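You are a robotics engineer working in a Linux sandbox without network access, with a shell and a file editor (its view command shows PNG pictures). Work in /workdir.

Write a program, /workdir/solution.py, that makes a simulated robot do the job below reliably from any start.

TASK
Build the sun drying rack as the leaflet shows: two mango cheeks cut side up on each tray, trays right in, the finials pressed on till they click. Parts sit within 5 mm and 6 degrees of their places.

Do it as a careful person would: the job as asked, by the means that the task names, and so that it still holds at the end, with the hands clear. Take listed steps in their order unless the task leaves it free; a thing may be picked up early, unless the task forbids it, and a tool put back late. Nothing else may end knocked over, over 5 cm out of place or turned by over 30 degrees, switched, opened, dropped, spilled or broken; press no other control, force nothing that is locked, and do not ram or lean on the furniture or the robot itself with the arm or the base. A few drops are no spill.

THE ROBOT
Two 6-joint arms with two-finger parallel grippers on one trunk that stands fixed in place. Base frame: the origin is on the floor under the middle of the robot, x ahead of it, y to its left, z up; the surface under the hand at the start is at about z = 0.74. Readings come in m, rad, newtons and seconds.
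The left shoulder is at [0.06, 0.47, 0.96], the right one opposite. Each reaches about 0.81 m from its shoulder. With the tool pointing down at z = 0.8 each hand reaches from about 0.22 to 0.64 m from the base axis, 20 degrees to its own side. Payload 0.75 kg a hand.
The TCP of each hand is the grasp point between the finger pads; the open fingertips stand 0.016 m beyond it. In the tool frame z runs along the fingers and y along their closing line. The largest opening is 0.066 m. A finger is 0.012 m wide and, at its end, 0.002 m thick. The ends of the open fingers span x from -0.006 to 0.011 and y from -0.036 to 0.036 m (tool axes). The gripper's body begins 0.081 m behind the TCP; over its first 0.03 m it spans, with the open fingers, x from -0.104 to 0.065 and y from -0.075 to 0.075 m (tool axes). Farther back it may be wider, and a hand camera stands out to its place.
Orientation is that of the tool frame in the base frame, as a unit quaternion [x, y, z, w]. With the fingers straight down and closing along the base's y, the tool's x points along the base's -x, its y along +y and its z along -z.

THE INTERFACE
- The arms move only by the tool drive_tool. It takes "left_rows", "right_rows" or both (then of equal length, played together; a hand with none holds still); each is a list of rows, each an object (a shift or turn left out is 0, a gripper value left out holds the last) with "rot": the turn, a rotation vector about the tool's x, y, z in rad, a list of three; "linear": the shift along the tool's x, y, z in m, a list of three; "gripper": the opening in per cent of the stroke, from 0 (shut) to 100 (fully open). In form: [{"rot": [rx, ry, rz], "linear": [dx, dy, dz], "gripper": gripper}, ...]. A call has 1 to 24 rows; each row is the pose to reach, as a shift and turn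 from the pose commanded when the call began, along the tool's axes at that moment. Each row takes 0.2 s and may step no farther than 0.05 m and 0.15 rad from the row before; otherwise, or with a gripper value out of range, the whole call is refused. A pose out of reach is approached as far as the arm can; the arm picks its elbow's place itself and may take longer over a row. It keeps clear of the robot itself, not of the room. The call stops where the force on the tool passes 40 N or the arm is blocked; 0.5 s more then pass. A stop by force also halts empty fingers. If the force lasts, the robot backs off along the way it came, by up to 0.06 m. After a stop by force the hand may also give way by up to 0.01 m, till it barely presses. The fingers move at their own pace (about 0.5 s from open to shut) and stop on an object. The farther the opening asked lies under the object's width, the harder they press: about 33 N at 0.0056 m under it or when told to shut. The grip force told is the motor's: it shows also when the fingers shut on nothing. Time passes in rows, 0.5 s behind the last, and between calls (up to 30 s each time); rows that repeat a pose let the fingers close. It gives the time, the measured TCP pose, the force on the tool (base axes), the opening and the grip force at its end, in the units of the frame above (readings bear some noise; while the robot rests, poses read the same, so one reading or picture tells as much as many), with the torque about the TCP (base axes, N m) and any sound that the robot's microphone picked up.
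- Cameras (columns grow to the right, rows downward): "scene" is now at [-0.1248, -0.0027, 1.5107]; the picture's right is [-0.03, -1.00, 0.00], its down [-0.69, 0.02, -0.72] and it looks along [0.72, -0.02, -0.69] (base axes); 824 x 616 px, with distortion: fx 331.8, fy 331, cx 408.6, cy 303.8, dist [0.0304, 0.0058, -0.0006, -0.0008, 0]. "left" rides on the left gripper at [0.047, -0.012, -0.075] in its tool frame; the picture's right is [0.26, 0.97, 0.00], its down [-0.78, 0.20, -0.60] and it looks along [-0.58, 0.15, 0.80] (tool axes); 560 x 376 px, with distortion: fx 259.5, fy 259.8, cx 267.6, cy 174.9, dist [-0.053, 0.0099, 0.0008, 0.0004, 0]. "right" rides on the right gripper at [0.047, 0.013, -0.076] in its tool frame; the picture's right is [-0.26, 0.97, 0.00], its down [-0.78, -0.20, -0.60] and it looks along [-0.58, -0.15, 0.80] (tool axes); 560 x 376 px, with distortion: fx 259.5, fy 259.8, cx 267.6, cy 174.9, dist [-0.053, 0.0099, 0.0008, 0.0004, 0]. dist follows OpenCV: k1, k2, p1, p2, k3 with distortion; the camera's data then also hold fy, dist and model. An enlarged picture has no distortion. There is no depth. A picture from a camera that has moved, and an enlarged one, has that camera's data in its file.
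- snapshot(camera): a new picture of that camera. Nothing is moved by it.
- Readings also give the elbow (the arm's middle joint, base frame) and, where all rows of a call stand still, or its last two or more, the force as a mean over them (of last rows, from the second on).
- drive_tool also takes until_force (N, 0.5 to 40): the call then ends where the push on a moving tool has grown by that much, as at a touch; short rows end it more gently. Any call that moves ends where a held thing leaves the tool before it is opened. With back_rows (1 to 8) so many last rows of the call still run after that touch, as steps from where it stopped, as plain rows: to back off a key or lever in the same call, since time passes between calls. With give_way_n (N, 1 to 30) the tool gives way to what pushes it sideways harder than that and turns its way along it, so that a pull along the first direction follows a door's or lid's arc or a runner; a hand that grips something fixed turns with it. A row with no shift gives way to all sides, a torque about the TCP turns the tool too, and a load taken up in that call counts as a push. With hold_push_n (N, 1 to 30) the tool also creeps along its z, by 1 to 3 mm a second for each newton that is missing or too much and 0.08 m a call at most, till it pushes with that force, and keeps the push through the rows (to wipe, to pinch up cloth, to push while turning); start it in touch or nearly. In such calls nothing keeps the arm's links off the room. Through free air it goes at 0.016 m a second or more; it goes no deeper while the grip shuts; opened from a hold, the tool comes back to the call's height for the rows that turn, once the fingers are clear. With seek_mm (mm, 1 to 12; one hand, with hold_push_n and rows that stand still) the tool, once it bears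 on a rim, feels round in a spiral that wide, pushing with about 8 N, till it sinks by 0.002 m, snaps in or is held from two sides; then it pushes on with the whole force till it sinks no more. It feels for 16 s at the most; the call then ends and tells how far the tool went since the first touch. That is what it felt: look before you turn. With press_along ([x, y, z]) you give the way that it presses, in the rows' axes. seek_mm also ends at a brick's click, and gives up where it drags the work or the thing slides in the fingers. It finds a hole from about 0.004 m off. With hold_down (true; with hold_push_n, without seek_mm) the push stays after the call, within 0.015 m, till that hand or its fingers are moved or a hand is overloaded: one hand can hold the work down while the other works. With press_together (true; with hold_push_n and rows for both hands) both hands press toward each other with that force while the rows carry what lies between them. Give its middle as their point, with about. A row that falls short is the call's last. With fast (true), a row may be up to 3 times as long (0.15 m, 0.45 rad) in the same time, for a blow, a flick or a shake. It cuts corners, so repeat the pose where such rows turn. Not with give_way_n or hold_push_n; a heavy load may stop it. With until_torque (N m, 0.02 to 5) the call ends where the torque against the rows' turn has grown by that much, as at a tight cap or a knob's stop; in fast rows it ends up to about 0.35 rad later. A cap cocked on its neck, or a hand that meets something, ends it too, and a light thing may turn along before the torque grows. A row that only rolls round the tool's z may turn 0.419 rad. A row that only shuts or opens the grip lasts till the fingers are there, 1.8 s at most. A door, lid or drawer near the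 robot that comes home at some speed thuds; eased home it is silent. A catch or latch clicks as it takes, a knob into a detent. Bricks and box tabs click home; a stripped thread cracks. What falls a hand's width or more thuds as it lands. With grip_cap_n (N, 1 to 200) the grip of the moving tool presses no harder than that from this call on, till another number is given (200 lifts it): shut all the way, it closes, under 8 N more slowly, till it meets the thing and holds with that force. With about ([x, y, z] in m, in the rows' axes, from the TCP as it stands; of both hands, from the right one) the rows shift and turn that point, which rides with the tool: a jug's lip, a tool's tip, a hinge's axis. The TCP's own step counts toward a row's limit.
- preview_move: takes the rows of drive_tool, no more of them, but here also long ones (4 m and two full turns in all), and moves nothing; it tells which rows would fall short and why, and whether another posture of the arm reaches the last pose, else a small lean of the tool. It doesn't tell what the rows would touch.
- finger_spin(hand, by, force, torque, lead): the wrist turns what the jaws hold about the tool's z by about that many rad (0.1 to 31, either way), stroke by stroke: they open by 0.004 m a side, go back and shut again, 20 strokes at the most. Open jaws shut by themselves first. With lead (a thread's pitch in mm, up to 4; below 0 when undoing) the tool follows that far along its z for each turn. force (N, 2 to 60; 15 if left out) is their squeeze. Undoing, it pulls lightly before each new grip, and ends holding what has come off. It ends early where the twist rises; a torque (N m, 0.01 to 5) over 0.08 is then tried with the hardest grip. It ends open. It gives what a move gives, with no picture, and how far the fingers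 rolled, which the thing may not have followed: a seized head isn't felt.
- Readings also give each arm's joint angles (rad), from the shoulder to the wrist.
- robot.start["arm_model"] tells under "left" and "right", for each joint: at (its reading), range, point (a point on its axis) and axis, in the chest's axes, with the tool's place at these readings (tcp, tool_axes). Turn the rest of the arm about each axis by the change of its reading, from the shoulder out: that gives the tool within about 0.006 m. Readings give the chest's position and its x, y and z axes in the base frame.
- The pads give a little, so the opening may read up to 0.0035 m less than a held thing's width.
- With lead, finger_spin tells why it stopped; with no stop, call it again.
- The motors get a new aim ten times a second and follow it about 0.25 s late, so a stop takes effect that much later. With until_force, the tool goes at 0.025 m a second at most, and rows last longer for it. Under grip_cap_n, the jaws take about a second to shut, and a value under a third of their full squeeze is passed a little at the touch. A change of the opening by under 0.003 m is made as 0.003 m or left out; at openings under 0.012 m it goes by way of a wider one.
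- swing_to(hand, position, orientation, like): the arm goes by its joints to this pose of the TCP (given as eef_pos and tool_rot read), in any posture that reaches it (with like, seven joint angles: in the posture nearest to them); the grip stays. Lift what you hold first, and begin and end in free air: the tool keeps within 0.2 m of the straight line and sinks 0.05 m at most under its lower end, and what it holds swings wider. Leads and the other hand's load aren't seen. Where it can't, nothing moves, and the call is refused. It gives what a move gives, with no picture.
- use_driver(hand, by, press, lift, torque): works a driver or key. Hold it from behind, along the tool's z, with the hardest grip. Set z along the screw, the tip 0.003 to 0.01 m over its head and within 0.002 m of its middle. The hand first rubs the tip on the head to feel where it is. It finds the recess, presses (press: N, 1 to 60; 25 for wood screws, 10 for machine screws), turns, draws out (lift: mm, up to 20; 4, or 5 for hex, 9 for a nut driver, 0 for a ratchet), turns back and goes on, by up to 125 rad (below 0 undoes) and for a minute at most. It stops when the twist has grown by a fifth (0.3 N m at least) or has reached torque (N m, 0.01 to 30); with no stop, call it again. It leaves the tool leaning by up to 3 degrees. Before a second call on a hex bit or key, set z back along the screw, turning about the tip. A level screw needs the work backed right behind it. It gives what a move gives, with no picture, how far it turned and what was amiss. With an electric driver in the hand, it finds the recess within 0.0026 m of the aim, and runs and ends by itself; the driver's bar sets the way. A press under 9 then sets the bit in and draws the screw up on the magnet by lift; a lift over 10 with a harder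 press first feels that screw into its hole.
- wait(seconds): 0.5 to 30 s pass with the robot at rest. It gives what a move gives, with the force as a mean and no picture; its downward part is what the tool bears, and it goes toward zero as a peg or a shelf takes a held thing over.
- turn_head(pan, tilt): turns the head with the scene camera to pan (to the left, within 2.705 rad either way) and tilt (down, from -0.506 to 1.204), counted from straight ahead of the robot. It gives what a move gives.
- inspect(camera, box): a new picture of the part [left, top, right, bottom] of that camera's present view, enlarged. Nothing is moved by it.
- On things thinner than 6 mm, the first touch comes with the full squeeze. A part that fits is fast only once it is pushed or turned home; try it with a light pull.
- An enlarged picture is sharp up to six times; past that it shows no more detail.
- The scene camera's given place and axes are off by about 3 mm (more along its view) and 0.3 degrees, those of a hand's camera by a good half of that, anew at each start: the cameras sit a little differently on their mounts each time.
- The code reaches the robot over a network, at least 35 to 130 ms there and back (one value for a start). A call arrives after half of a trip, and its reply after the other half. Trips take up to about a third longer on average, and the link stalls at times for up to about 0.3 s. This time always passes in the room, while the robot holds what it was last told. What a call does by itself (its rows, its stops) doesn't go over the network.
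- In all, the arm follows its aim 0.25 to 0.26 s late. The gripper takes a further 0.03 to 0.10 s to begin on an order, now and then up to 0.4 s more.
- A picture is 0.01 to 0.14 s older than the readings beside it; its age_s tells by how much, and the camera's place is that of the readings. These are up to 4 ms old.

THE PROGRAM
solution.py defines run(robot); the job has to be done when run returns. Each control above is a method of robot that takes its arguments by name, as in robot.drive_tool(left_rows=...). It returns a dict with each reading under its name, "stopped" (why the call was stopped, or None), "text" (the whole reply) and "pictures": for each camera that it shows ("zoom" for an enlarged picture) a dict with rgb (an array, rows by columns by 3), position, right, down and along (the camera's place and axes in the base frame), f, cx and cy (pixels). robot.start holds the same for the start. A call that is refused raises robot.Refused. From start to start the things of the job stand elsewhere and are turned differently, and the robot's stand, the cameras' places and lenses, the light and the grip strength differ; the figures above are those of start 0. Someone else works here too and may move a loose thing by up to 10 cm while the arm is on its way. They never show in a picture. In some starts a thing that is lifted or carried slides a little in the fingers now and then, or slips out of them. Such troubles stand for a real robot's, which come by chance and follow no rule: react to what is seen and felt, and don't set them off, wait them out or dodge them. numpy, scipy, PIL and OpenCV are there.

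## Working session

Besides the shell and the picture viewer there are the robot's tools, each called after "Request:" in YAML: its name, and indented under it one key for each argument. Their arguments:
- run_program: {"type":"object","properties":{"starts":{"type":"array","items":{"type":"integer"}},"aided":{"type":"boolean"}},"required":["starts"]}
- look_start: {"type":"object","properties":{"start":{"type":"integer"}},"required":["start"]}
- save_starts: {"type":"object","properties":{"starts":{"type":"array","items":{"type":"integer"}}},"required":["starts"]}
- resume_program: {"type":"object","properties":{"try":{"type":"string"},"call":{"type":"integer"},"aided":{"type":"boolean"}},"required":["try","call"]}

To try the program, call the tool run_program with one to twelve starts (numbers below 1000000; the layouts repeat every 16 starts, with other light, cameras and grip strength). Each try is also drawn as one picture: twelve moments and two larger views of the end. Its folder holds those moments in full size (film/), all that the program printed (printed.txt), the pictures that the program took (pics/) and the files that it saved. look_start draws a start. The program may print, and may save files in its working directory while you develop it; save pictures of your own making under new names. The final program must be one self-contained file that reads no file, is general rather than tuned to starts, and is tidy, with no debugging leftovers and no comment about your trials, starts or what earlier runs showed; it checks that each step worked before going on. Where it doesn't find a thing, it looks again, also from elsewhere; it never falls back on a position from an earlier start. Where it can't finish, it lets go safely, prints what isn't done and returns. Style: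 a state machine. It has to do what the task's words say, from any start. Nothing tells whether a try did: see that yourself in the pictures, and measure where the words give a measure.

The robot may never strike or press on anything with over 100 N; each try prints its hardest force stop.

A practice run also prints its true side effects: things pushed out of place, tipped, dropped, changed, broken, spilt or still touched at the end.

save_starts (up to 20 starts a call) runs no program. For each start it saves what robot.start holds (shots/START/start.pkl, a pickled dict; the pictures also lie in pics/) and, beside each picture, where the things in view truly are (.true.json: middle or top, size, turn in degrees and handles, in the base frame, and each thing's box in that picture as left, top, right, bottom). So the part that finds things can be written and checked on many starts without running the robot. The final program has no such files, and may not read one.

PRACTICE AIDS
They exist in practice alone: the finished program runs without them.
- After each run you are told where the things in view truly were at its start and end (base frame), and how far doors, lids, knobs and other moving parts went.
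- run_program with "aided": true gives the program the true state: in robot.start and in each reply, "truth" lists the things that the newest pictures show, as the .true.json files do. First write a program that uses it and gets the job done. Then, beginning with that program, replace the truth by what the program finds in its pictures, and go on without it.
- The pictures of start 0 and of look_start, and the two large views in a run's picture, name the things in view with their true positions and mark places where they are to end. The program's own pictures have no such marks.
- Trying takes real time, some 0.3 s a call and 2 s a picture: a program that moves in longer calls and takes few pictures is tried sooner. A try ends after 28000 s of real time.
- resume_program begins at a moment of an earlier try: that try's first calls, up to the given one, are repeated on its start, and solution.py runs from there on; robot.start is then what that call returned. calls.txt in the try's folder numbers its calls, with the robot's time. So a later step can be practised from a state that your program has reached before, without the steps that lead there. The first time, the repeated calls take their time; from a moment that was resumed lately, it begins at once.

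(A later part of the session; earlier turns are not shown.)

```bash
cd /workdir && cat src/e_world.py
```

```text
# ---------------------------------------------------------------- what stands where

# Spreads of a part's pose: found on the mat, after a fall, left alone, and a ladder's play in the base.
ON_MAT = np.array([0.01, 0.01, 0, 0, 0, 0.1])
FALLEN = np.array([0.01, 0.01, 0.003, 0.05, 0.05, 0.1])
AT_REST = np.array([0.003, 0.003, 0, 0, 0, 0.03])
LEANING = np.array([0.0002, 0.0002, 0, 0.008, 0, 0.002])
TABLE_Z = MAT_Z - 0.008
IN_HOLDER = shift(z=0.002)
MARGINS = (0.02, 0.014, 0.009, 0.004)
# The first looks: target x, y and z, then the sight line's heading, elevation, length and roll.
SURVEY = {
    "left": ((0.42, 0.16, 0.75, -20, 55, 0.30, 0), (0.42, 0.10, 0.75, -45, 55, 0.30, 25),
             (0.43, 0.01, 0.75, -30, 50, 0.30, -35), (0.53, -0.12, 0.81, -55, 33, 0.36, 10),
             (0.55, 0.02, 0.76, -35, 38, 0.30, -10), (0.45, 0.08, 0.75, -70, 45, 0.26, 35),
             (0.50, 0.16, 0.75, 10, 45, 0.27, -30), (0.55, 0.27, 0.75, -10, 48, 0.32, 0),
             (0.45, 0.28, 0.75, 15, 55, 0.27, 40), (0.33, 0.27, 0.75, 10, 80, 0.36, 20),
             (0.31, 0.18, 0.75, -50, 65, 0.36, 30), (0.30, 0.05, 0.75, -50, 70, 0.35, 20)),
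    "right": ((0.42, -0.28, 0.75, 20, 55, 0.30, 0), (0.41, -0.20, 0.75, 45, 55, 0.30, -25),
              (0.42, -0.08, 0.75, 30, 50, 0.30, 35), (0.46, 0.00, 0.75, 55, 45, 0.35, -10),
              (0.56, -0.06, 0.78, 20, 38, 0.33, 10), (0.56, -0.20, 0.85, 5, 35, 0.31, 20),
              (0.56, -0.21, 0.85, 45, 35, 0.31, -20), (0.57, -0.37, 0.75, 5, 48, 0.36, 0),
              (0.43, -0.37, 0.75, -10, 55, 0.29, -40), (0.39, -0.29, 0.75, -35, 65, 0.36, 40),
              (0.31, -0.27, 0.75, 45, 70, 0.34, -35), (0.31, -0.17, 0.75, 45, 65, 0.35, -25)),
}
# Departures from a wished view, the mildest first: cost, heading, elevation, distance factor, roll, angle off the tool.
VIEW_CHANGES = sorted((abs(turn) / 20 + abs(rise) / 12 + abs(farther - 1) * 4 + abs(roll) / 40 + abs(off - 44) / 16,
                       turn, rise, farther, roll, off)
                      for turn in (0, 12, -12, 25, -25, 40, -40, 60, -60) for rise in (0, 8, -8, 18, -16)
                      for farther in (1, 0.85, 1.2, 1.5) for roll in (0, 25, -25) for off in (44, 34, 54, 24))


def upright(part, spread):
    """A spread that is given along the base frame's axes, in those of the part."""
    return adjoint(pose(part.T[:3, :3].T)) * spread


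class World:
    """Both arms, the parts as last seen, and the looking and path finding that rest on them."""

    def __init__(self, robot):
        self.robot = robot
        self.left, self.right = Arm(robot, "left"), Arm(robot, "right")
        self.parts, self.lost = [], []
        self.base = None
        self.rounds = 0

    def other(self, arm):
        return self.left if arm is self.right else self.right

    def holder(self):
        return next((arm for arm in (self.left, self.right) if arm.held), None)

    def all(self, *kinds):
        return [part for part in self.parts if part.kind in kinds]

    def riders(self, part):
        """The cheeks that lie on a tray."""
        return [cheek for cheek in self.all("cheek") if part.kind == "tray"
                and np.all(np.abs(apply(inv(part.T), cheek.at) - [0.0165, 0, 0.008]) < [0.05, 0.055, 0.014])]

    def shift_with_riders(self, part, T):
        """Notes that the part has come to lie at T."""
        motion = T @ inv(part.T)
        for member in (part, *self.riders(part)):
            member.T = motion @ member.T

    def racked(self, *kinds):
        """The parts of these kinds that rest on the base or on one another above it."""
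        return [part for part in self.all(*kinds) if part not in self.left.load and part not in self.right.load
                and np.all(np.abs(apply(inv(self.base.T), part.at)[:2]) < (0.08, 0.09))]

    def loose(self, *kinds):
        """The parts of these kinds that are not yet in the rack or on a tray."""
        stowed = self.racked(*kinds) + [rider for tray in self.all("tray") for rider in self.riders(tray)]
        return [part for part in self.all(*kinds) if part not in stowed]

    def borne(self, part):
        return self.racked(*KIT) if part is self.base else self.riders(part)

    # -- keeping clear

    def gap(self, balls, ignore=()):
        """The least distance from the balls to the table, the room, the leaflet and the parts."""
        (x, y, z), r = balls[:, :3].T, balls[:, 3]
        gaps = [z - TABLE_Z, y + 0.60, np.maximum(x - 0.19, z - 0.90)]
        if self.base:
            behind = (self.base.at[0] + 0.086 + 0.25 * (z - TABLE_Z) - x) * 0.97
            gaps.append(np.maximum(behind, np.abs(y - self.base.at[1]) - 0.25))
        least = (np.min(gaps, 0) - r).min()
        for part in self.parts + [part for part in self.lost if part.kind == "ladder"]:
            if part not in ignore:
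                least = min(least, part.shape.distance(apply(inv(part.T), balls[:, :3]), r, least))
        return least

    def room(self, arm, q, opening=None):
        """How much room the arm, and what it holds, has at these joint angles."""
        balls, other = arm.balls(q, opening), self.other(arm).balls()[len(FINGER_BALLS) * 2 - 30:]
        balls = np.concatenate([balls] + [placed(arm.tool(q) @ grip, part.shape.balls) for part, grip in arm.load.items()])
        return min(apart(balls, other) - 0.02, self.gap(balls, arm.load))

    def travel(self, arm, T, opening=None, speed=0.18, has_way=True):
        """Takes the tool to T, round whatever is in the way and slowly where it is tight; the other arm gives way if need be."""
        arm.bias = np.eye(4)
        if arm.joints_for(T) is None:
            raise Trouble(f"the {arm.hand} arm can't reach")
        opening, other = None if arm.held else opening, self.other(arm)
        widest, found = max(opening or 0, arm.opening), None
        if has_way and not other.held and other.miss(self.rest_pose(other)) > 0.03:
            found = self.way(arm, T, widest, MARGINS[:1])
            if not found:
                self.travel(other, self.rest_pose(other), has_way=False)
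        found = found or self.way(arm, T, widest, MARGINS)
        if not found:
            raise Trouble(f"no clear way for the {arm.hand} arm")
        path, margin = found
        log("  way", arm.hand, margin) if margin < MARGINS[0] else None
        arm.follow(arm.paced([arm.goal, *path], min(speed, 9 * margin)), opening)

    def way(self, arm, end, opening, margins):
        """Joint angles along the shortest route that keeps the widest possible of the margins, and that margin; or None.

        Near the route's ends, what room they have will do."""
        start, legs, rooms = arm.tool(arm.goal), {}, {}
        ends = [(T[:3, 3], self.room(arm, q, opening) - 0.001) for T, q in ((start, arm.goal), (end, arm.joints_for(end)))]

        def room(q):
            if q.tobytes() not in rooms:
                here, at = self.room(arm, q, opening), arm.tool(q)[:3, 3]
                rooms[q.tobytes()] = 1 if here > min(least + 0.2 * norm(at - spot) for spot, least in ends) else here
            return rooms[q.tobytes()]

        def leg(a, b):
            key = a.tobytes() + b.tobytes()
            if key not in legs:
                qa, qb, legs[key] = arm.goal if a is start else arm.joints_for(a), arm.joints_for(b), []
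                if qa is not None and qb is not None:
                    count = int(np.abs((qb - qa) * [6, 6, 4, 2, 2, 1 + bool(arm.held)]).max() / 0.12) + 2
                    swing = [] if arm.held and arm.held.kind in KEPT_LEVEL else list(np.linspace(qa, qb, count))
                    legs[key] = arm.held and arm.line(a, b, arm.grip) or swing
            return legs[key]

        def clear(path, margin):
            return path and all(room(path[k]) > margin for k in np.argsort(np.arange(1, len(path) + 1) * 0.382 % 1))

        routes = [list(zip([start, *route], [*route, end])) for route in self.routes(arm, start, end)]
        for margin in margins:
            for route in routes:
                if all(clear(leg(*pair), margin) for pair in (route[-1], *route[:-1])):
                    return sum((leg(*pair) for pair in route), []), margin

    def routes(self, arm, start, end):
        """The points that ways from start to end may pass, the shorter ways first: above the two, drawn back, or round a corner."""
        home = -rz(rad(30) * -SIDE[arm.hand])[:, 0]
        offsets = [shift(*(up * EZ + back * way)) for up in (0, 0.025, 0.06, 0.12, 0.2)
                   for back, way in ((0, EX), (0.02, -EX), (0.05, -EX), (0.11, -EX), (0.03, home), (0.11, home))]
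        found = [[a @ start, b @ end] for a in offsets for b in offsets]
        near, far = sorted((start[:3, 3], end[:3, 3]), key=lambda point: point[0])
        corner = pose(between(start, end, 0.5)[:3, :3], (near[0], far[1], max(near[2], far[2])))
        found += [[shift(z=min(a[2, 3], 0.06)) @ start, a @ corner, a @ end] for a in offsets]
        found += [[a @ start, a @ corner, shift(z=min(a[2, 3], 0.06)) @ end] for a in offsets]
        found += [[shift(z=up) @ start, self.rest_pose(arm), shift(z=up) @ end] for up in (0, 0.04, 0.1) if not arm.held]
        return sorted(found, key=lambda route: norm(np.diff([T[:3, 3] for T in (start, *route, end)], axis=0), axis=1).sum()
                      + 0.01 * norm(route[0] - start) + 0.01 * norm(route[-1] - end))

    @staticmethod
    def rest_pose(arm):
        side = SIDE[arm.hand]
        return pose(fingers(-25 * side, 15), (0.34, 0.36 * side, 1.02))

    def rest(self, arm):
        if not arm.held and arm.miss(self.rest_pose(arm)) > 0.03:
            self.travel(arm, self.rest_pose(arm))

    # -- looking

    def picture(self, arm, around=None):
        """A picture from the arm's camera, enlarged to the points around if they are given."""
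        camera = arm.tool() @ arm.mount()
        if around is None:
            reply = ask(self.robot, "snapshot", camera=arm.hand)
        else:
            lens = View(arm.lens, camera, np.zeros(3))
            uv, size = lens.project(around), np.array([lens.width, lens.height])
            half = size * np.clip((np.ptp(uv, axis=0) / size).max() + 0.06, 0.25, 1) / 2
            middle = np.clip((uv.min(0) + uv.max(0)) / 2, half, size - half)
            reply = ask(self.robot, "inspect", camera=arm.hand, box=np.r_[middle - half, middle + half].tolist())
        view = View(next(iter(reply["pictures"].values())), camera, arm.white)
        view.arm, view.q = arm, arm.q
        self.mask_hands(view, arm, arm.tool(), arm.opening)
        return view

    def mask_hands(self, view, arm, tool, opening):
        other = self.other(arm)
        view.cover_fingers(tool, opening)
        view.cover_fingers(other.tool(), other.opening, 0.0015)
        for *centre, r in other.balls()[2 * len(FINGER_BALLS):]:
            view.cover(centre + 0.8 * r * np.array([(x, y, z) for x in (-1, 1) for y in (-1, 1) for z in (-1, 1)]), 0)

    @staticmethod
    def aimed(arm, target, heading, elevation, distance, roll=0.0, off_axis=42.0):
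        """The tool pose that shows the target between the fingers, seen along heading from elevation (degrees)."""
        sight = fingers(heading, 90 - elevation, roll)
        R = sight @ ry(rad(off_axis))
        return pose(R, target - distance * sight[:, 2] - R @ MOUNT[arm.hand][:3, 3])

    def viewpoint(self, arm, points, heading, elevation, distance):
        """A clear tool pose, near the wished sight line, from which most of the points show."""
        target = (points.min(0) + points.max(0)) / 2
        lens = View(arm.lens, np.eye(4), np.zeros(3))
        lens.cover_fingers(inv(MOUNT[arm.hand]), STROKE)
        others = self.other(arm).balls()
        best, least = None, np.inf
        for cost, turn, rise, farther, roll, off_axis in VIEW_CHANGES:
            if cost >= least:
                break
            T = self.aimed(arm, target, heading + turn, elevation + rise, distance * farther, roll, off_axis)
            q = arm.joints_for(T)
            if q is None or q[2] < 0.55 or q[4] < 0.25:
                continue
            lens.T, cost = T @ arm.mount(), cost + arm.dread(q)
            shown, eye = lens.sees(points, 12), lens.T[:3, 3]
            if cost + 12 * (1 - shown.mean()) >= least or self.room(arm, q, STROKE) < 0.016:
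                continue
            way = points - eye
            along = np.clip((others[:, :3] - eye) @ way.T / (way * way).sum(1), 0, 0.97)
            shown &= (norm(eye + along[..., None] * way - others[:, None, :3], axis=2) > others[:, 3:]).all(0)
            for part in self.parts:
                back = inv(part.T)
                shown &= ~part.shape.hides(apply(back, points - 0.05 * way), apply(back, eye))
            if cost + 12 * (1 - shown.mean()) < least:
                best, least = T, cost + 12 * (1 - shown.mean())
        if best is None:
            raise Trouble(f"the {arm.hand} hand finds no place to look from")
        return best

    def look_at(self, arm, points, heading, elevation, distance):
        """Brings the camera to the points; heading is counted from the rack's own front to back."""
        if arm.held:
            raise Trouble(f"the {arm.hand} hand is not free to look")
        heading += np.degrees(yaw_of(self.base.T))
        self.travel(arm, self.viewpoint(arm, points, heading, elevation, distance), STROKE)

    def locate(self, views, free=None):
        """Fits the views to the scene and the free parts to the views, and corrects the arms by that.

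        Where the first of the free parts fits badly, a wider search is tried. Returns how much of its outline shows,
        and the share of that which was found."""
        free, bodies, results = free or {}, self.parts + views, []
        start, leaning = [body.T for body in bodies], {ladder: LEANING for ladder in self.racked("ladder")}
        anchors = [view.arm.camera_by(view.arm.errors, view.q) for view in views]
        for slack, reaches, handicap in ((1, (5,), 0), (4, (18, 5), 0.06)):
            for body, T in zip(bodies, start):
                body.T = T
            for reach in reaches:
                shares = fit(views, self.parts, {**leaning, **{part: slack * s for part, s in free.items()}},
                             reach=reach, borne=self.borne, anchors=anchors)
            count, share = shares[next(iter(free))] if free else (0, 1)
            results.append((share - handicap, count, share, [body.T for body in bodies]))
            if share > 0.85 or count < 15:
                break
        _, count, share, poses = max(results, key=lambda result: result[0])
        log("   fits", [(r[1], round(float(r[2]), 2)) for r in results]) if len(results) > 1 else None
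        for body, T in zip(bodies, poses):
            body.T = T
        for view in views:
            arm = view.arm
            arm.learn(view)
            arm.calibrate()
            if view.q is arm.q:
                arm.bias = view.T @ inv(arm.camera_by(arm.errors, arm.q))
        return count, share

    def look_round(self):
        """Pictures of the whole mat from both hands, each time from somewhat different places."""
        views, turn = [], (0, 14, -14)[self.rounds % 3]
        self.rounds += 1
        for arm in (self.left, self.right):
            self.travel(arm, self.rest_pose(arm), STROKE)
        for arm in (self.left, self.right):
            for *target, heading, elevation, distance, roll in SURVEY[arm.hand]:
                with suppress(Trouble):
                    if self.base:
                        self.look_at(arm, target + 0.04 * RING, heading + turn, elevation, distance)
                    else:
                        self.travel(arm, self.aimed(arm, target, heading + turn, elevation, distance, roll))
                    views.append(self.picture(arm))
            self.rest(arm)
        return views

    def survey(self):
        """Looks over the mat with both hands, calibrates the arms and finds every part."""
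        self.parts, self.base = [], None
        views = self.look_round()
        whites = {arm: np.median([view.white for view in views if view.arm is arm], 0) for arm in (self.left, self.right)}
        for view in views:
            view.white = view.arm.white = whites[view.arm]
        self.adjust_on_spots(views)
        self.find_furniture(views)
        self.find_loose(views, ON_MAT)
        for reach in (6, 4, 3):
            sway = np.concatenate([np.kron([view.arm is self.left, view.arm is self.right],
                                           view.arm.sway(view.q) * ERROR_SPREAD) for view in views])
            shares = fit(views, self.parts, {part: ON_MAT for part in self.parts}, (0.0005, 0.002), reach,
                         shared=sway @ sway.T)
            self.recalibrate(views)
        self.parts = [part for part in self.parts if shares[part][1] > 0.3 or part.kind not in KIT]

    def recalibrate(self, views):
        for arm in (self.left, self.right):
            arm.sightings = []
        for view in views:
            view.arm.learn(view)
        for arm in (self.left, self.right):
            arm.calibrate()
        for view in views:
            view.T = view.arm.camera_by(view.arm.errors, view.q)

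    def adjust_on_spots(self, views):
        """Solves for the arms' errors and the places of the finials and cheeks together, view by view."""
        arms, marks, seen = (self.left, self.right), [], []

        def misses(x):
            errors, places = dict(zip(arms, x[:24].reshape(2, 12))), x[24:].reshape(-1, 2)
            out = [x[:24] / np.tile(ERROR_SPREAD, 2) / 2]
            for view, which, uv in seen:
                points = np.c_[places[which], [marks[k][1][2] for k in which]]
                out.append((view.pixels(apply(inv(view.arm.camera_by(errors[view.arm], view.q)), points)) - uv).ravel())
            return np.concatenate(out)

        for view in views:
            view.T = view.arm.camera_by(view.arm.errors, view.q)
            found = spots(view)
            if not found:
                continue
            which = self.match(found, marks, 0.05)
            for k, spot in enumerate(found):
                if which[k] is None:
                    which[k] = len(marks)
                    marks.append(spot)
            seen.append((view, which, view.project([place for _, place, _ in found])))
            x = np.concatenate([arm.errors for arm in arms] + [place[:2] for _, place, _ in marks])
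            x = least_squares(misses, x, loss="cauchy", f_scale=2, x_scale=0.01, max_nfev=25).x
            for arm, errors in zip(arms, x[:24].reshape(2, 12)):
                arm.errors = errors
            for mark, place in zip(marks, x[24:].reshape(-1, 2)):
                mark[1][:2] = place
        for view in views:
            view.T = view.arm.camera_by(view.arm.errors, view.q)

    @staticmethod
    def match(found, marks, reach):
        """For each spot the index of its mark, or None, under the common shift that explains most of them."""
        if not marks:
            return [None] * len(found)
        apart = np.array([[mark[1] - spot[1] + (mark[0] != spot[0]) for mark in marks] for spot in found])
        shifts = [np.zeros(3)] + [d for d in apart.reshape(-1, 3) if norm(d) < reach]
        best = min(shifts, key=lambda d: np.minimum(norm(apart - d, axis=2).min(1), 0.018).sum() + 0.25 * norm(d))
        return [int(d.argmin()) if d.min() < 0.018 else None for d in norm(apart - best, axis=2)]

    def find_furniture(self, views):
        """Finds what stays where it is: the base, the mat and the ladders' holders."""
        self.find_ladders(views)
        self.find_large(views, "base", 1, ON_MAT)
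        if not self.all("base"):
            raise Trouble("the base was not found")
        self.base = self.all("base")[0]
        self.parts.append(Part("mat", self.base.T))
        for ladder in self.all("ladder"):
            self.parts.append(Part("holder", planar(*ladder.at[:2], MAT_Z, yaw_of(ladder.T))))
            ladder.T = self.parts[-1].T @ IN_HOLDER

    def missing(self):
        return [kind for kind, count in KIT.items() if len(self.all(kind)) < count]

    def find_loose(self, views, spread):
        """Looks in the views for the parts that are missing."""
        for kind in self.missing():
            if kind in PATTERNS:
                self.find_large(views, kind, KIT[kind], spread)
            elif kind == "ladder":
                self.find_ladders(views)
        for view in views:
            for kind, place, yaw in spots(view) if self.missing() else ():
                sight = (place - view.T[:3, 3]) / norm(place - view.T[:3, 3])
                known = any(norm(np.cross(part.middle - place, sight)) < 0.018 for part in self.all(kind))
                if kind in self.missing() and not known and place[0] < self.base.at[0] + 0.11:
                    self.find_small(views, kind, planar(*place, yaw), sight, spread)

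    def find_small(self, views, kind, T, sight, spread):
        """Tries the poses that a small part may have if it shows at T on this sight line, the usual one first.

        Which way up a finial stands is told by its bore."""
        groups = [[T], [shift(*sight * up / sight[2]) @ T for up in (0.012, 0.024)]]
        may_be_tumbled = kind == "finial" and spread is FALLEN
        if may_be_tumbled:
            tumbled = [T @ planar(0, 0, 0, turn) @ FINIAL_ON_ITS_SIDE for turn in rad(np.arange(0, 360, 45))]
            groups.insert(1, [*tumbled, T @ FINIAL_TURNED_OVER])
        part = self.confirm(views, kind, ([self.resting(kind, P) for P in group] for group in groups), spread)
        if part and may_be_tumbled and abs(part.T[2, 2]) > 0.85:
            over = part.T @ FINIAL_TURNED_OVER
            standing, upended = (part.T, over) if part.T[2, 2] > 0 else (over, part.T)
            part.T = upended if shows_bore(views, upended) else standing

    def resting(self, kind, T):
        """The pose that a part takes when it is let down from T onto the low things under it."""
        middle, points = apply(T, SHAPES[kind].middle), apply(T, SHAPES[kind].skin())
        heights = TABLE_Z + np.arange(0.0005, 0.04, 0.001)
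        columns = points[:, None] * [1, 1, 0] + heights[:, None] * EZ
        solid = sum((part.shape.holds(apply(inv(part.T), columns)) for part in self.parts
                     if norm(part.middle - middle) < part.shape.reach + SHAPES[kind].reach), 0 * columns[..., 0])
        floor = np.where(solid, heights + 0.0005, TABLE_Z if self.base else MAT_Z).max(1)
        a, b, up = linprog(EZ, -np.c_[(points - middle)[:, :2], np.ones(len(points))], points[:, 2] - floor,
                           bounds=[(-0.5, 0.5), (-0.5, 0.5), (None, None)]).x
        return shift(*middle + up * EZ) @ twist([0, 0, 0, np.arctan(b), -np.arctan(a), 0]) @ shift(*-middle) @ T

    def find_large(self, views, kind, count, spread):
        for T in search(views, kind, count + 2):
            if len(self.all(kind)) < count and all(norm(part.at[:2] - T[:2, 3]) > 0.03 for part in self.all(kind)):
                self.confirm(views, kind, [[T], [self.resting(kind, T)]][:1 + (spread is FALLEN)], spread)

    def find_ladders(self, views):
        """Finds ladders, standing or fallen, by pairs of brass pins that are as far apart as theirs."""
        for misfit, a, b in sorted((abs(norm(np.subtract(a, b)) - 0.092), a, b) for a, b in combinations(brass_pins(views), 2)):
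            known = [pin for ladder in self.all("ladder") for pin in apply(ladder.T, LADDER_PINS)]
            if misfit < 0.009 and len(known) < 4 and not all(any(norm(pin - p) < 0.014 for pin in known) for p in (a, b)):
                self.confirm(views, "ladder", ladder_poses(views, np.array(a), np.array(b)), FALLEN)

    def confirm(self, views, kind, groups, spread):
        """Fits the guessed poses to the pictures, group by group, and keeps the best one if its edges are really there."""
        best, (most, sure) = None, (0.54, 0.7) if kind == "ladder" else (0.58, 0.88)
        for group in groups:
            for part in (Part(kind, T) for T in group):
                near = sorted(views, key=lambda view: -view.sees(apply(part.T, part.shape.points)).mean())[:6]
                for reach in (14, 8, 4):
                    free = {part: upright(part, spread)}
                    count, share = fit(near, self.parts + [part], free, (0.0002, 0.0005), reach, [part])[part]
                log("  guess", part.kind, mm(part.T), count, np.round(share, 2))
                if count > 25 and share > most and all(norm(part.middle - other.middle) > 0.012 for other in self.all(kind)):
                    best, most = part, share
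            if most > sure:
                break
        self.parts += [best] if best else []
        return best

    def look_near_lost(self):
        """Pictures from both hands of where the lost parts were last seen."""
        views = []
        for arm in (self.left, self.right) if self.lost else ():
            near = np.r_[np.mean([part.at for part in self.lost], 0)[:2], MAT_Z]
            around = np.r_[near + (0.06 + self.lost[0].shape.reach / 2) * RING, corners(self.lost[0])]
            with suppress(Trouble):
                self.rest(self.other(arm))
                views += self.views_from_home(arm, around, (-20, 20))
        return views

    def find_again(self, views):
        """Looks for the missing parts in the views: anywhere, where they were last seen, and where they were taken from."""
        for view in views:
            self.locate([view])
        self.find_loose(views, FALLEN)
        for part in self.lost:
            if part.kind in self.missing():
                self.confirm(views, part.kind, [[T] for T in (part.T, *part.origins)], FALLEN)

    def views_from_home(self, eye, points, turns=(0,)):
        """Pictures of points on the mat, taken from the side of the arm's shoulder."""
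        heading = np.degrees(np.arctan2(*(points.mean(0) - shoulder(eye.hand))[1::-1]))
        return self.views_of(eye, points, [(heading + turn, 50, 0.32) for turn in turns])

    def views_of(self, eye, points, sights):
        """Pictures of the points from each of the sights, or from where the camera is if there are none."""
        views = []
        for sight in sights or [None]:
            if sight:
                self.look_at(eye, points, *sight)
            views.append(self.picture(eye, points))
        return views
```

```bash
cd /workdir && cat src/b_parts.py && cat fake.py && cat t21.py && cat ed.py
```

```text
# ---------------------------------------------------------------- the kit's parts

# Colours as log(red / green) and log(green / blue), against the white mat.
WOOD, CANE, BRASS, FLESH = (0.33, 0.30), (0.18, 0.37), (0.24, 0.74), (0.015, 0.34)
RED, NET, GREY = (0.72, 0.02), (-0.39, 0.26), (0.0, 0.0)


def spread_out(points, count):
    """So many of the points, as far from one another as may be."""
    chosen, gaps = [], norm(points - points.mean(0), axis=1) + 1
    for _ in range(count):
        chosen.append(points[gaps.argmax()])
        gaps = np.minimum(gaps, norm(points - chosen[-1], axis=1))
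    return np.array(chosen)


class Shape:
    """A part's solid boxes and its edges, as points with a tangent, two face normals and a rounding."""

    STEP = 0.004

    def __init__(self, colour, boxes=(), cores=(), rods=(), rims=()):
        """boxes and cores: (x0, x1, y0, y1, z0, z1[, rounding]) in mm, cores without edges;
        rods: (x, y, radius, z0, z1, colour); rims: (x, y, z, half x, half y, up, out, rounding)."""
        solid = [b[:6] for b in (*boxes, *cores)]
        solid += [(x - .8 * r, x + .8 * r, y - .8 * r, y + .8 * r, a, b) for x, y, r, a, b, _ in rods]
        solid = np.array(solid, float).reshape(-1, 6) / 1000
        self.low, self.high = solid[:, 0::2], solid[:, 1::2]
        rows = []
        for low, high, box in zip(self.low, self.high, boxes):
            rows += [(*row, False, colour) for row in self.box_edges(low, high, sum(box[6:]) / 1000)]
        for x, y, r, a, b, paint in rods:
            for z in np.arange(a + r / 3 + .5, b - r / 3, 1.5):
                rows += [(np.array([x, y, z]) / 1000, s * EZ, 0 * EZ, 0 * EZ, r / 1000, False, paint) for s in (1, -1)]
        for x, y, z, a, b, up, out, r in rims:
            for t in np.linspace(0, 2 * np.pi, max(20, int(a + b)), endpoint=False):
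                side = np.array([b * np.cos(t), a * np.sin(t), 0])
                side *= out / norm(side)
                point = np.array([x + a * np.cos(t), y + b * np.sin(t), z]) - r * (side + up * EZ)
                rows.append((point / 1000, np.cross(EZ, side), up * EZ, side, r / 1000, up > 0 and r == 0, colour))
        self.points, self.tangent, self.face1, self.face2, self.rounding, self.marked, self.colour = (
            np.array(column) for column in zip(*rows))
        self.balls = np.c_[spread_out(self.points, min(120, len(rows))), np.full(min(120, len(rows)), 0.002)]
        self.middle = (self.low.min(0) + self.high.max(0)) / 2
        self.reach = norm(self.high.max(0) - self.middle)

    def box_edges(self, low, high, rounding):
        for axis in range(3):
            j, k = (a for a in range(3) if a != axis)
            length = high[axis] - low[axis] - 0.003
            count = max(1, round(length / self.STEP))
            for sj, sk in ((1, 1), (1, -1), (-1, 1), (-1, -1)):
                a, b = sj * np.eye(3)[j], sk * np.eye(3)[k]
                for t in (np.arange(count) + 0.5) / count:
                    point = np.where(a + b > 0, high, low)
                    point[axis] += 0.0015 + t * length
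                    if not self.holds(point + 3e-4 * np.array([a - b, b - a])).any():
                        yield point - rounding * (a + b), np.eye(3)[axis], a, b, rounding

    def holds(self, points):
        return ((points[..., None, :] > self.low) & (points[..., None, :] < self.high)).all(-1).any(-1)

    def skin(self):
        """Points all over the solid's boxes."""
        grid = np.stack(np.meshgrid(*[np.linspace(0, 1, 5)] * 3), -1).reshape(-1, 1, 3)
        return (self.low + grid * (self.high - self.low)).reshape(-1, 3)

    def distance(self, centres, radii, within):
        """The least distance from the balls to the solid, if that is under within."""
        near = norm(centres - self.middle, axis=1) - radii - self.reach < within
        if not near.any():
            return within
        out = np.maximum(self.low - centres[near, None], centres[near, None] - self.high)
        return (norm(np.maximum(out, 0), axis=2) + np.minimum(out.max(2), 0) - radii[near, None]).min()

    def outline(self, eye):
        """Edge points as seen from eye, their outward directions, which show, and which are mere creases."""
        view = eye - self.points
        view /= norm(view, axis=1)[:, None]
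        f1, f2 = (view * self.face1).sum(1), (view * self.face2).sum(1)
        out = np.cross(self.tangent, view)
        length = norm(out, axis=1)
        out /= np.maximum(length, 1e-9)[:, None]
        out[(out * (self.face1 + self.face2)).sum(1) < 0] *= -1
        crease = (f1 > 0) & (f2 > 0)
        out[crease] = np.where(self.marked[:, None], self.face2, (self.face1 + self.face2) * 0.707)[crease]
        rod = ~self.face1.any(1)
        shows = (length > 0.2) & (rod | np.where(self.marked, f1 > 0.15, np.maximum(f1, f2) > 0.03))
        return self.points + out * self.rounding[:, None], out, shows, crease & ~self.marked

    def hides(self, points, eye):
        way = eye - points
        length = norm(way, axis=1)[:, None]
        way = np.where(np.abs(way) < 1e-9, 1e-9, way) / length
        a = (self.low + 3e-4 - points[:, None]) / way[:, None]
        b = (self.high - 3e-4 - points[:, None]) / way[:, None]
        enter, leave = np.minimum(a, b).max(2), np.maximum(a, b).min(2)
        return ((leave > np.maximum(enter, 0) + 0.0015) & (enter < length)).any(1)


def make_shapes():
    corners = [(x, y) for x in (-46, 46) for y in (-65, 65)]
    ladder = [(x - 8, x + 8, -7, 7, 14.3, 163, 1) for x in (-46, 46)] + [(-38, 38, -7, 7, 145.5, 163, 1)]
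    for z in (27, 73, 119):
        ladder += [(-38, 38, -7, 7, z - 7.5, z + 8.4, 1), (-48, 48, -17, -7, z - 7.3, z)]
    roof = [(-60, 60, -78, -52, 0, 9), (-60, 60, 52, 78, 0, 9), (-60, -46, -52, 52, 0, 9), (46, 60, -52, 52, 0, 9),
            (-7.5, 7.5, -52, 52, 0, 9), (-6.5, 6.5, -24, 24, 9, 30, 2)]
    tray = [(-37, 65, -57, -53, 0, 10), (-37, 65, 53, 57, 0, 10), (65.5, 69.5, -53, 53, 0, 10),
            (-31, 65.5, -1.6, 1.6, 0, 8), (-45.4, -37, -65, 65, 0, 13, 1), (-69.5, -45.4, -10, 10, 0, 17.5, 2.5)]
    cheek = [(35, 7, 14), (31, 11.5, 14), (26, 15, 10), (20, 17.5, 12), (12, 20, 14), (14, 8, 0)]
    return {
        "base": Shape(WOOD, [(-66, 66, -88, 88, 0.7, 23)], rims=[(x, y, 23, 5.6, 5.6, 1, -1, 0) for x, y in corners]),
        "holder": Shape(GREY, [(-62, 62, -20, 16, 0, 15.5)]),
        "ladder": Shape(WOOD, ladder, [(x - 5, x + 5, -5, 5, 0, 14) for x in (-46, 46)],
                        rods=[(x, 0, 3.7, 163, 185, BRASS) for x in (-46, 46)]),
        "roof": Shape(WOOD, roof, [(-60, 60, -78, 78, 0, 4)], rims=[(x, y, 9, 4.7, 4.7, 1, -1, 0) for x, y in corners]),
        "tray": Shape(CANE, tray, [(-37, 69, -56, 56, 0, 3), (62, 69, -56, 56, 0, 10), (-37, -31, -56, 56, 0, 10)]),
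        "cheek": Shape(FLESH, cores=[(-x, x, -y, y, z, 21) for x, y, z in cheek], rims=[(0, 0, 22, 35.8, 20.15, 1, 1, 0)]),
        "finial": Shape(RED, cores=[(-7, 7, -7, 7, 16, 19)], rods=[(0, 0, 9.8, 0, 16, RED)],
                        rims=[(0, 0, 20, 9.8, 9.8, 1, 1, 6), (0, 0, 0, 9.8, 9.8, -1, 1, 1)]),
        "mat": Shape(GREY, [(-240.6, 78, -438.5, 440, -8, 0)]),
    }


SHAPES = make_shapes()
MAT_Z, BASE_TOP = 0.748, 0.023
KIT = {"ladder": 2, "roof": 1, "tray": 3, "cheek": 6, "finial": 4}
LADDER_PINS = np.array([(x, 0, 0.174) for x in (-0.046, 0.046)])
LADDER_LAID_FLAT = [shift(z=z) @ pose(rx(rad(turn))) @ shift(z=-0.093) for z, turn in ((0.007, -90), (0.017, 90))]
FINIAL_ON_ITS_SIDE = shift(z=0.0098) @ pose(ry(np.pi / 2)) @ shift(z=-0.01)
FINIAL_TURNED_OVER = shift(z=0.02) @ pose(ry(np.pi))
KEPT_LEVEL = ("tray", "cheek", "roof")
SYMMETRY = {"roof": 2, "cheek": 2, "finial": 24}


class Part:
    def __init__(self, kind, T):
        self.kind, self.shape, self.T = kind, SHAPES[kind], T
        self.symmetry = SYMMETRY.get(kind, 1)
        self.origins = []

    @property
    def at(self):
        return self.T[:3, 3]

    @property
    def middle(self):
        return apply(self.T, self.shape.middle)

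    @property
    def fallen(self):
        return bool(tilt_of(self.T) > rad(20))

    def like_poses(self, T):
        """The poses in which the part looks just as it does at T."""
        return [T @ planar(0, 0, 0, 2 * np.pi * k / self.symmetry) for k in range(self.symmetry)]

    def offset(self, T):
        """How far the part is from the pose T, in metres and in radians."""
        step = inv(T) @ self.T
        yaw = 0 if self.kind == "finial" else wrap(yaw_of(step), 2 * np.pi / self.symmetry)
        return norm(step[:3, 3]), np.hypot(tilt_of(step), yaw)

    def is_at(self, T, within=0.004, angle=5):
        return bool(np.all(np.less(self.offset(T), (within, rad(angle)))))


def corners(part, T=None):
    low, high = part.shape.low.min(0), part.shape.high.max(0)
    return apply(part.T if T is None else T, [np.where([i & 1, i & 2, i & 4], high, low) for i in range(8)])


from dv import *
import collections,traceback,dv
def quiet(*keep): dv.log=lambda *a:print("  ",*a) if a[0].startswith(keep) else None
class Fake:
    Refused=KeyError
    def __init__(s,st):
        s.start=pickle.load(open(f'/workdir/shots/{st%16}/start.pkl','rb')); s.T={h:tool_in(s.start,h) for h in SIDE}; s.o={h:.066 for h in SIDE}; s.width=0; s.n=0; s.rows=0; s.pics=0
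    def reply(s):
        r=dict(stopped=None,text='',t=0,heard='snap' if getattr(s,'last',0)==10 else '')
        for h in SIDE:
            lo=JOINT_LOW.copy(); JOINT_LOW[2]=.2; q=inverse(h,s.T[h]); JOINT_LOW[:]=lo; m=-SIDE[h]
            r[h+'_joint angles']=[m*q[0],q[1],0,q[2],m*q[3],q[4],m*q[5]]; r[h+'_eef_pos']=s.T[h][:3,3]; r[h+'_tool_rot']=Rotation.from_matrix(s.T[h][:3,:3]).as_quat()
            r[h+'_opening']=s.o[h]; r[h+'_gripper_force']=0; r[h+'_wrist_force']=[0,0,0]
        return r
    def drive_tool(s,**k):
        s.n+=1
        for h in SIDE:
            rows=k.get(h+'_rows')
            if rows:
                s.rows+=len(rows); s.last=len(rows); s.T[h]=s.T[h]@twist(rows[-1]['linear']+rows[-1]['rot'])
                g=rows[0].get('gripper')
                if g is not None: s.o[h]=g*STROKE/100 if g>0 else s.width
        return s.reply()
USUAL_LAG[:]=0
Arm.expected_lag=lambda s,q:0*q
def world(st):
    r=Fake(st); w=Job(r); w.parts=true_scene(st); w.base=w.parts[0]
    for a in(w.left,w.right): a.white=np.zeros(3); w.travel(a,w.rest_pose(a))
    def picture(arm,around=None): r.pics+=1; return None
    w.check_rack=w.__class__.check_rack=lambda *a:None; del w.check_rack; w.picture=picture; w.locate=lambda views,free=None:(100,.8); w.check_bare=lambda eye,part,T:bare(w,eye,part,T)
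    old=w.close_on
    def close_on(arm,part,grasp): r.width=grasp.width-.001; old(arm,part,grasp)
    w.close_on=close_on
    return w
def gdesc(g):
    z=g.T[:3,2]; return 'az%d lean%d x%s'%(round(np.degrees(np.arctan2(z[1],z[0]))),round(np.degrees(np.arccos(-z[2]))),g.T[:3,0].round(1))
def bare(w,eye,part,T):
    try: w.views_from_home(eye,corners(part,T))
    except Trouble as e: dv.log('bare',e)
def from_ck(path):
    import io
    class U(pickle.Unpickler):
        def persistent_load(s,k): return SHAPES[k[1]] if k[0]=='shape' else globals()[k[1]]
    w=U(open(path,'rb')).load(); r=Fake(0)
    for o in (w,w.left,w.right): o.robot=r
    for a in (w.left,w.right): r.T[a.hand]=a.aim=forward(a.hand,a.q); a.goal=a.q; r.o[a.hand]=a.opening
    w.__class__.check_rack=lambda *a:None; w.picture=lambda *a:None; w.locate=lambda views,free=None:(100,.8); w.check_bare=lambda eye,part,T:bare(w,eye,part,T)
    old=w.close_on
    def close_on(arm,part,grasp): r.width=grasp.width-.001; old(arm,part,grasp)
    w.close_on=close_on
    return w
def topview(w,path='/workdir/pics/a.png',extra=()):
    im=np.full((620,1100,3),255,np.uint8); P=lambda p:np.c_[550-p[:,1]*1000,780-p[:,0]*1000].astype(int)
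    for p in list(w.parts)+list(extra):
        for u in P(apply(p.T,p.shape.points)): cv2.circle(im,tuple(map(int,u)),1,(0,0,0) if p in w.parts else (0,0,255),-1)
    cv2.imwrite(path,im)
exec(open('fake.py').read())
quiet('TROUBLE','  way')
for st in map(int,sys.argv[1:]):
    w=world(st); t=time.time(); out=[]
    oc,orl=w.close_on,w.release
    def close_on(arm,part,grasp): out.append(f' {part.kind[0]}{arm.hand[0].upper()}{arm.q[2]:.2f}'); oc(arm,part,grasp)
    def release(arm,T,*a): out.append(f'>{arm.q[2]:.2f}'); orl(arm,T,*a)
    w.close_on,w.release=close_on,release
    try: w.run()
    except Trouble as e: print(e)
    print(st,w.robot.n,round(time.time()-t),''.join(out))
def sub(f,a,b):
    f='/workdir/src/'+f.replace('.py','')+'.py'; s=open(f).read(); assert s.count(a)==1,(f,s.count(a),a); open(f,'w').write(s.replace(a,b))
def cut(f,a,z,b):
    "replace from marker a up to (not including) marker z"
    f='/workdir/src/'+f.replace('.py','')+'.py'; s=open(f).read(); assert s.count(a)==1,(f,s.count(a),a); i=s.index(a); j=s.index(z,i+1) if z else len(s); open(f,'w').write(s[:i]+b+s[j:])
```

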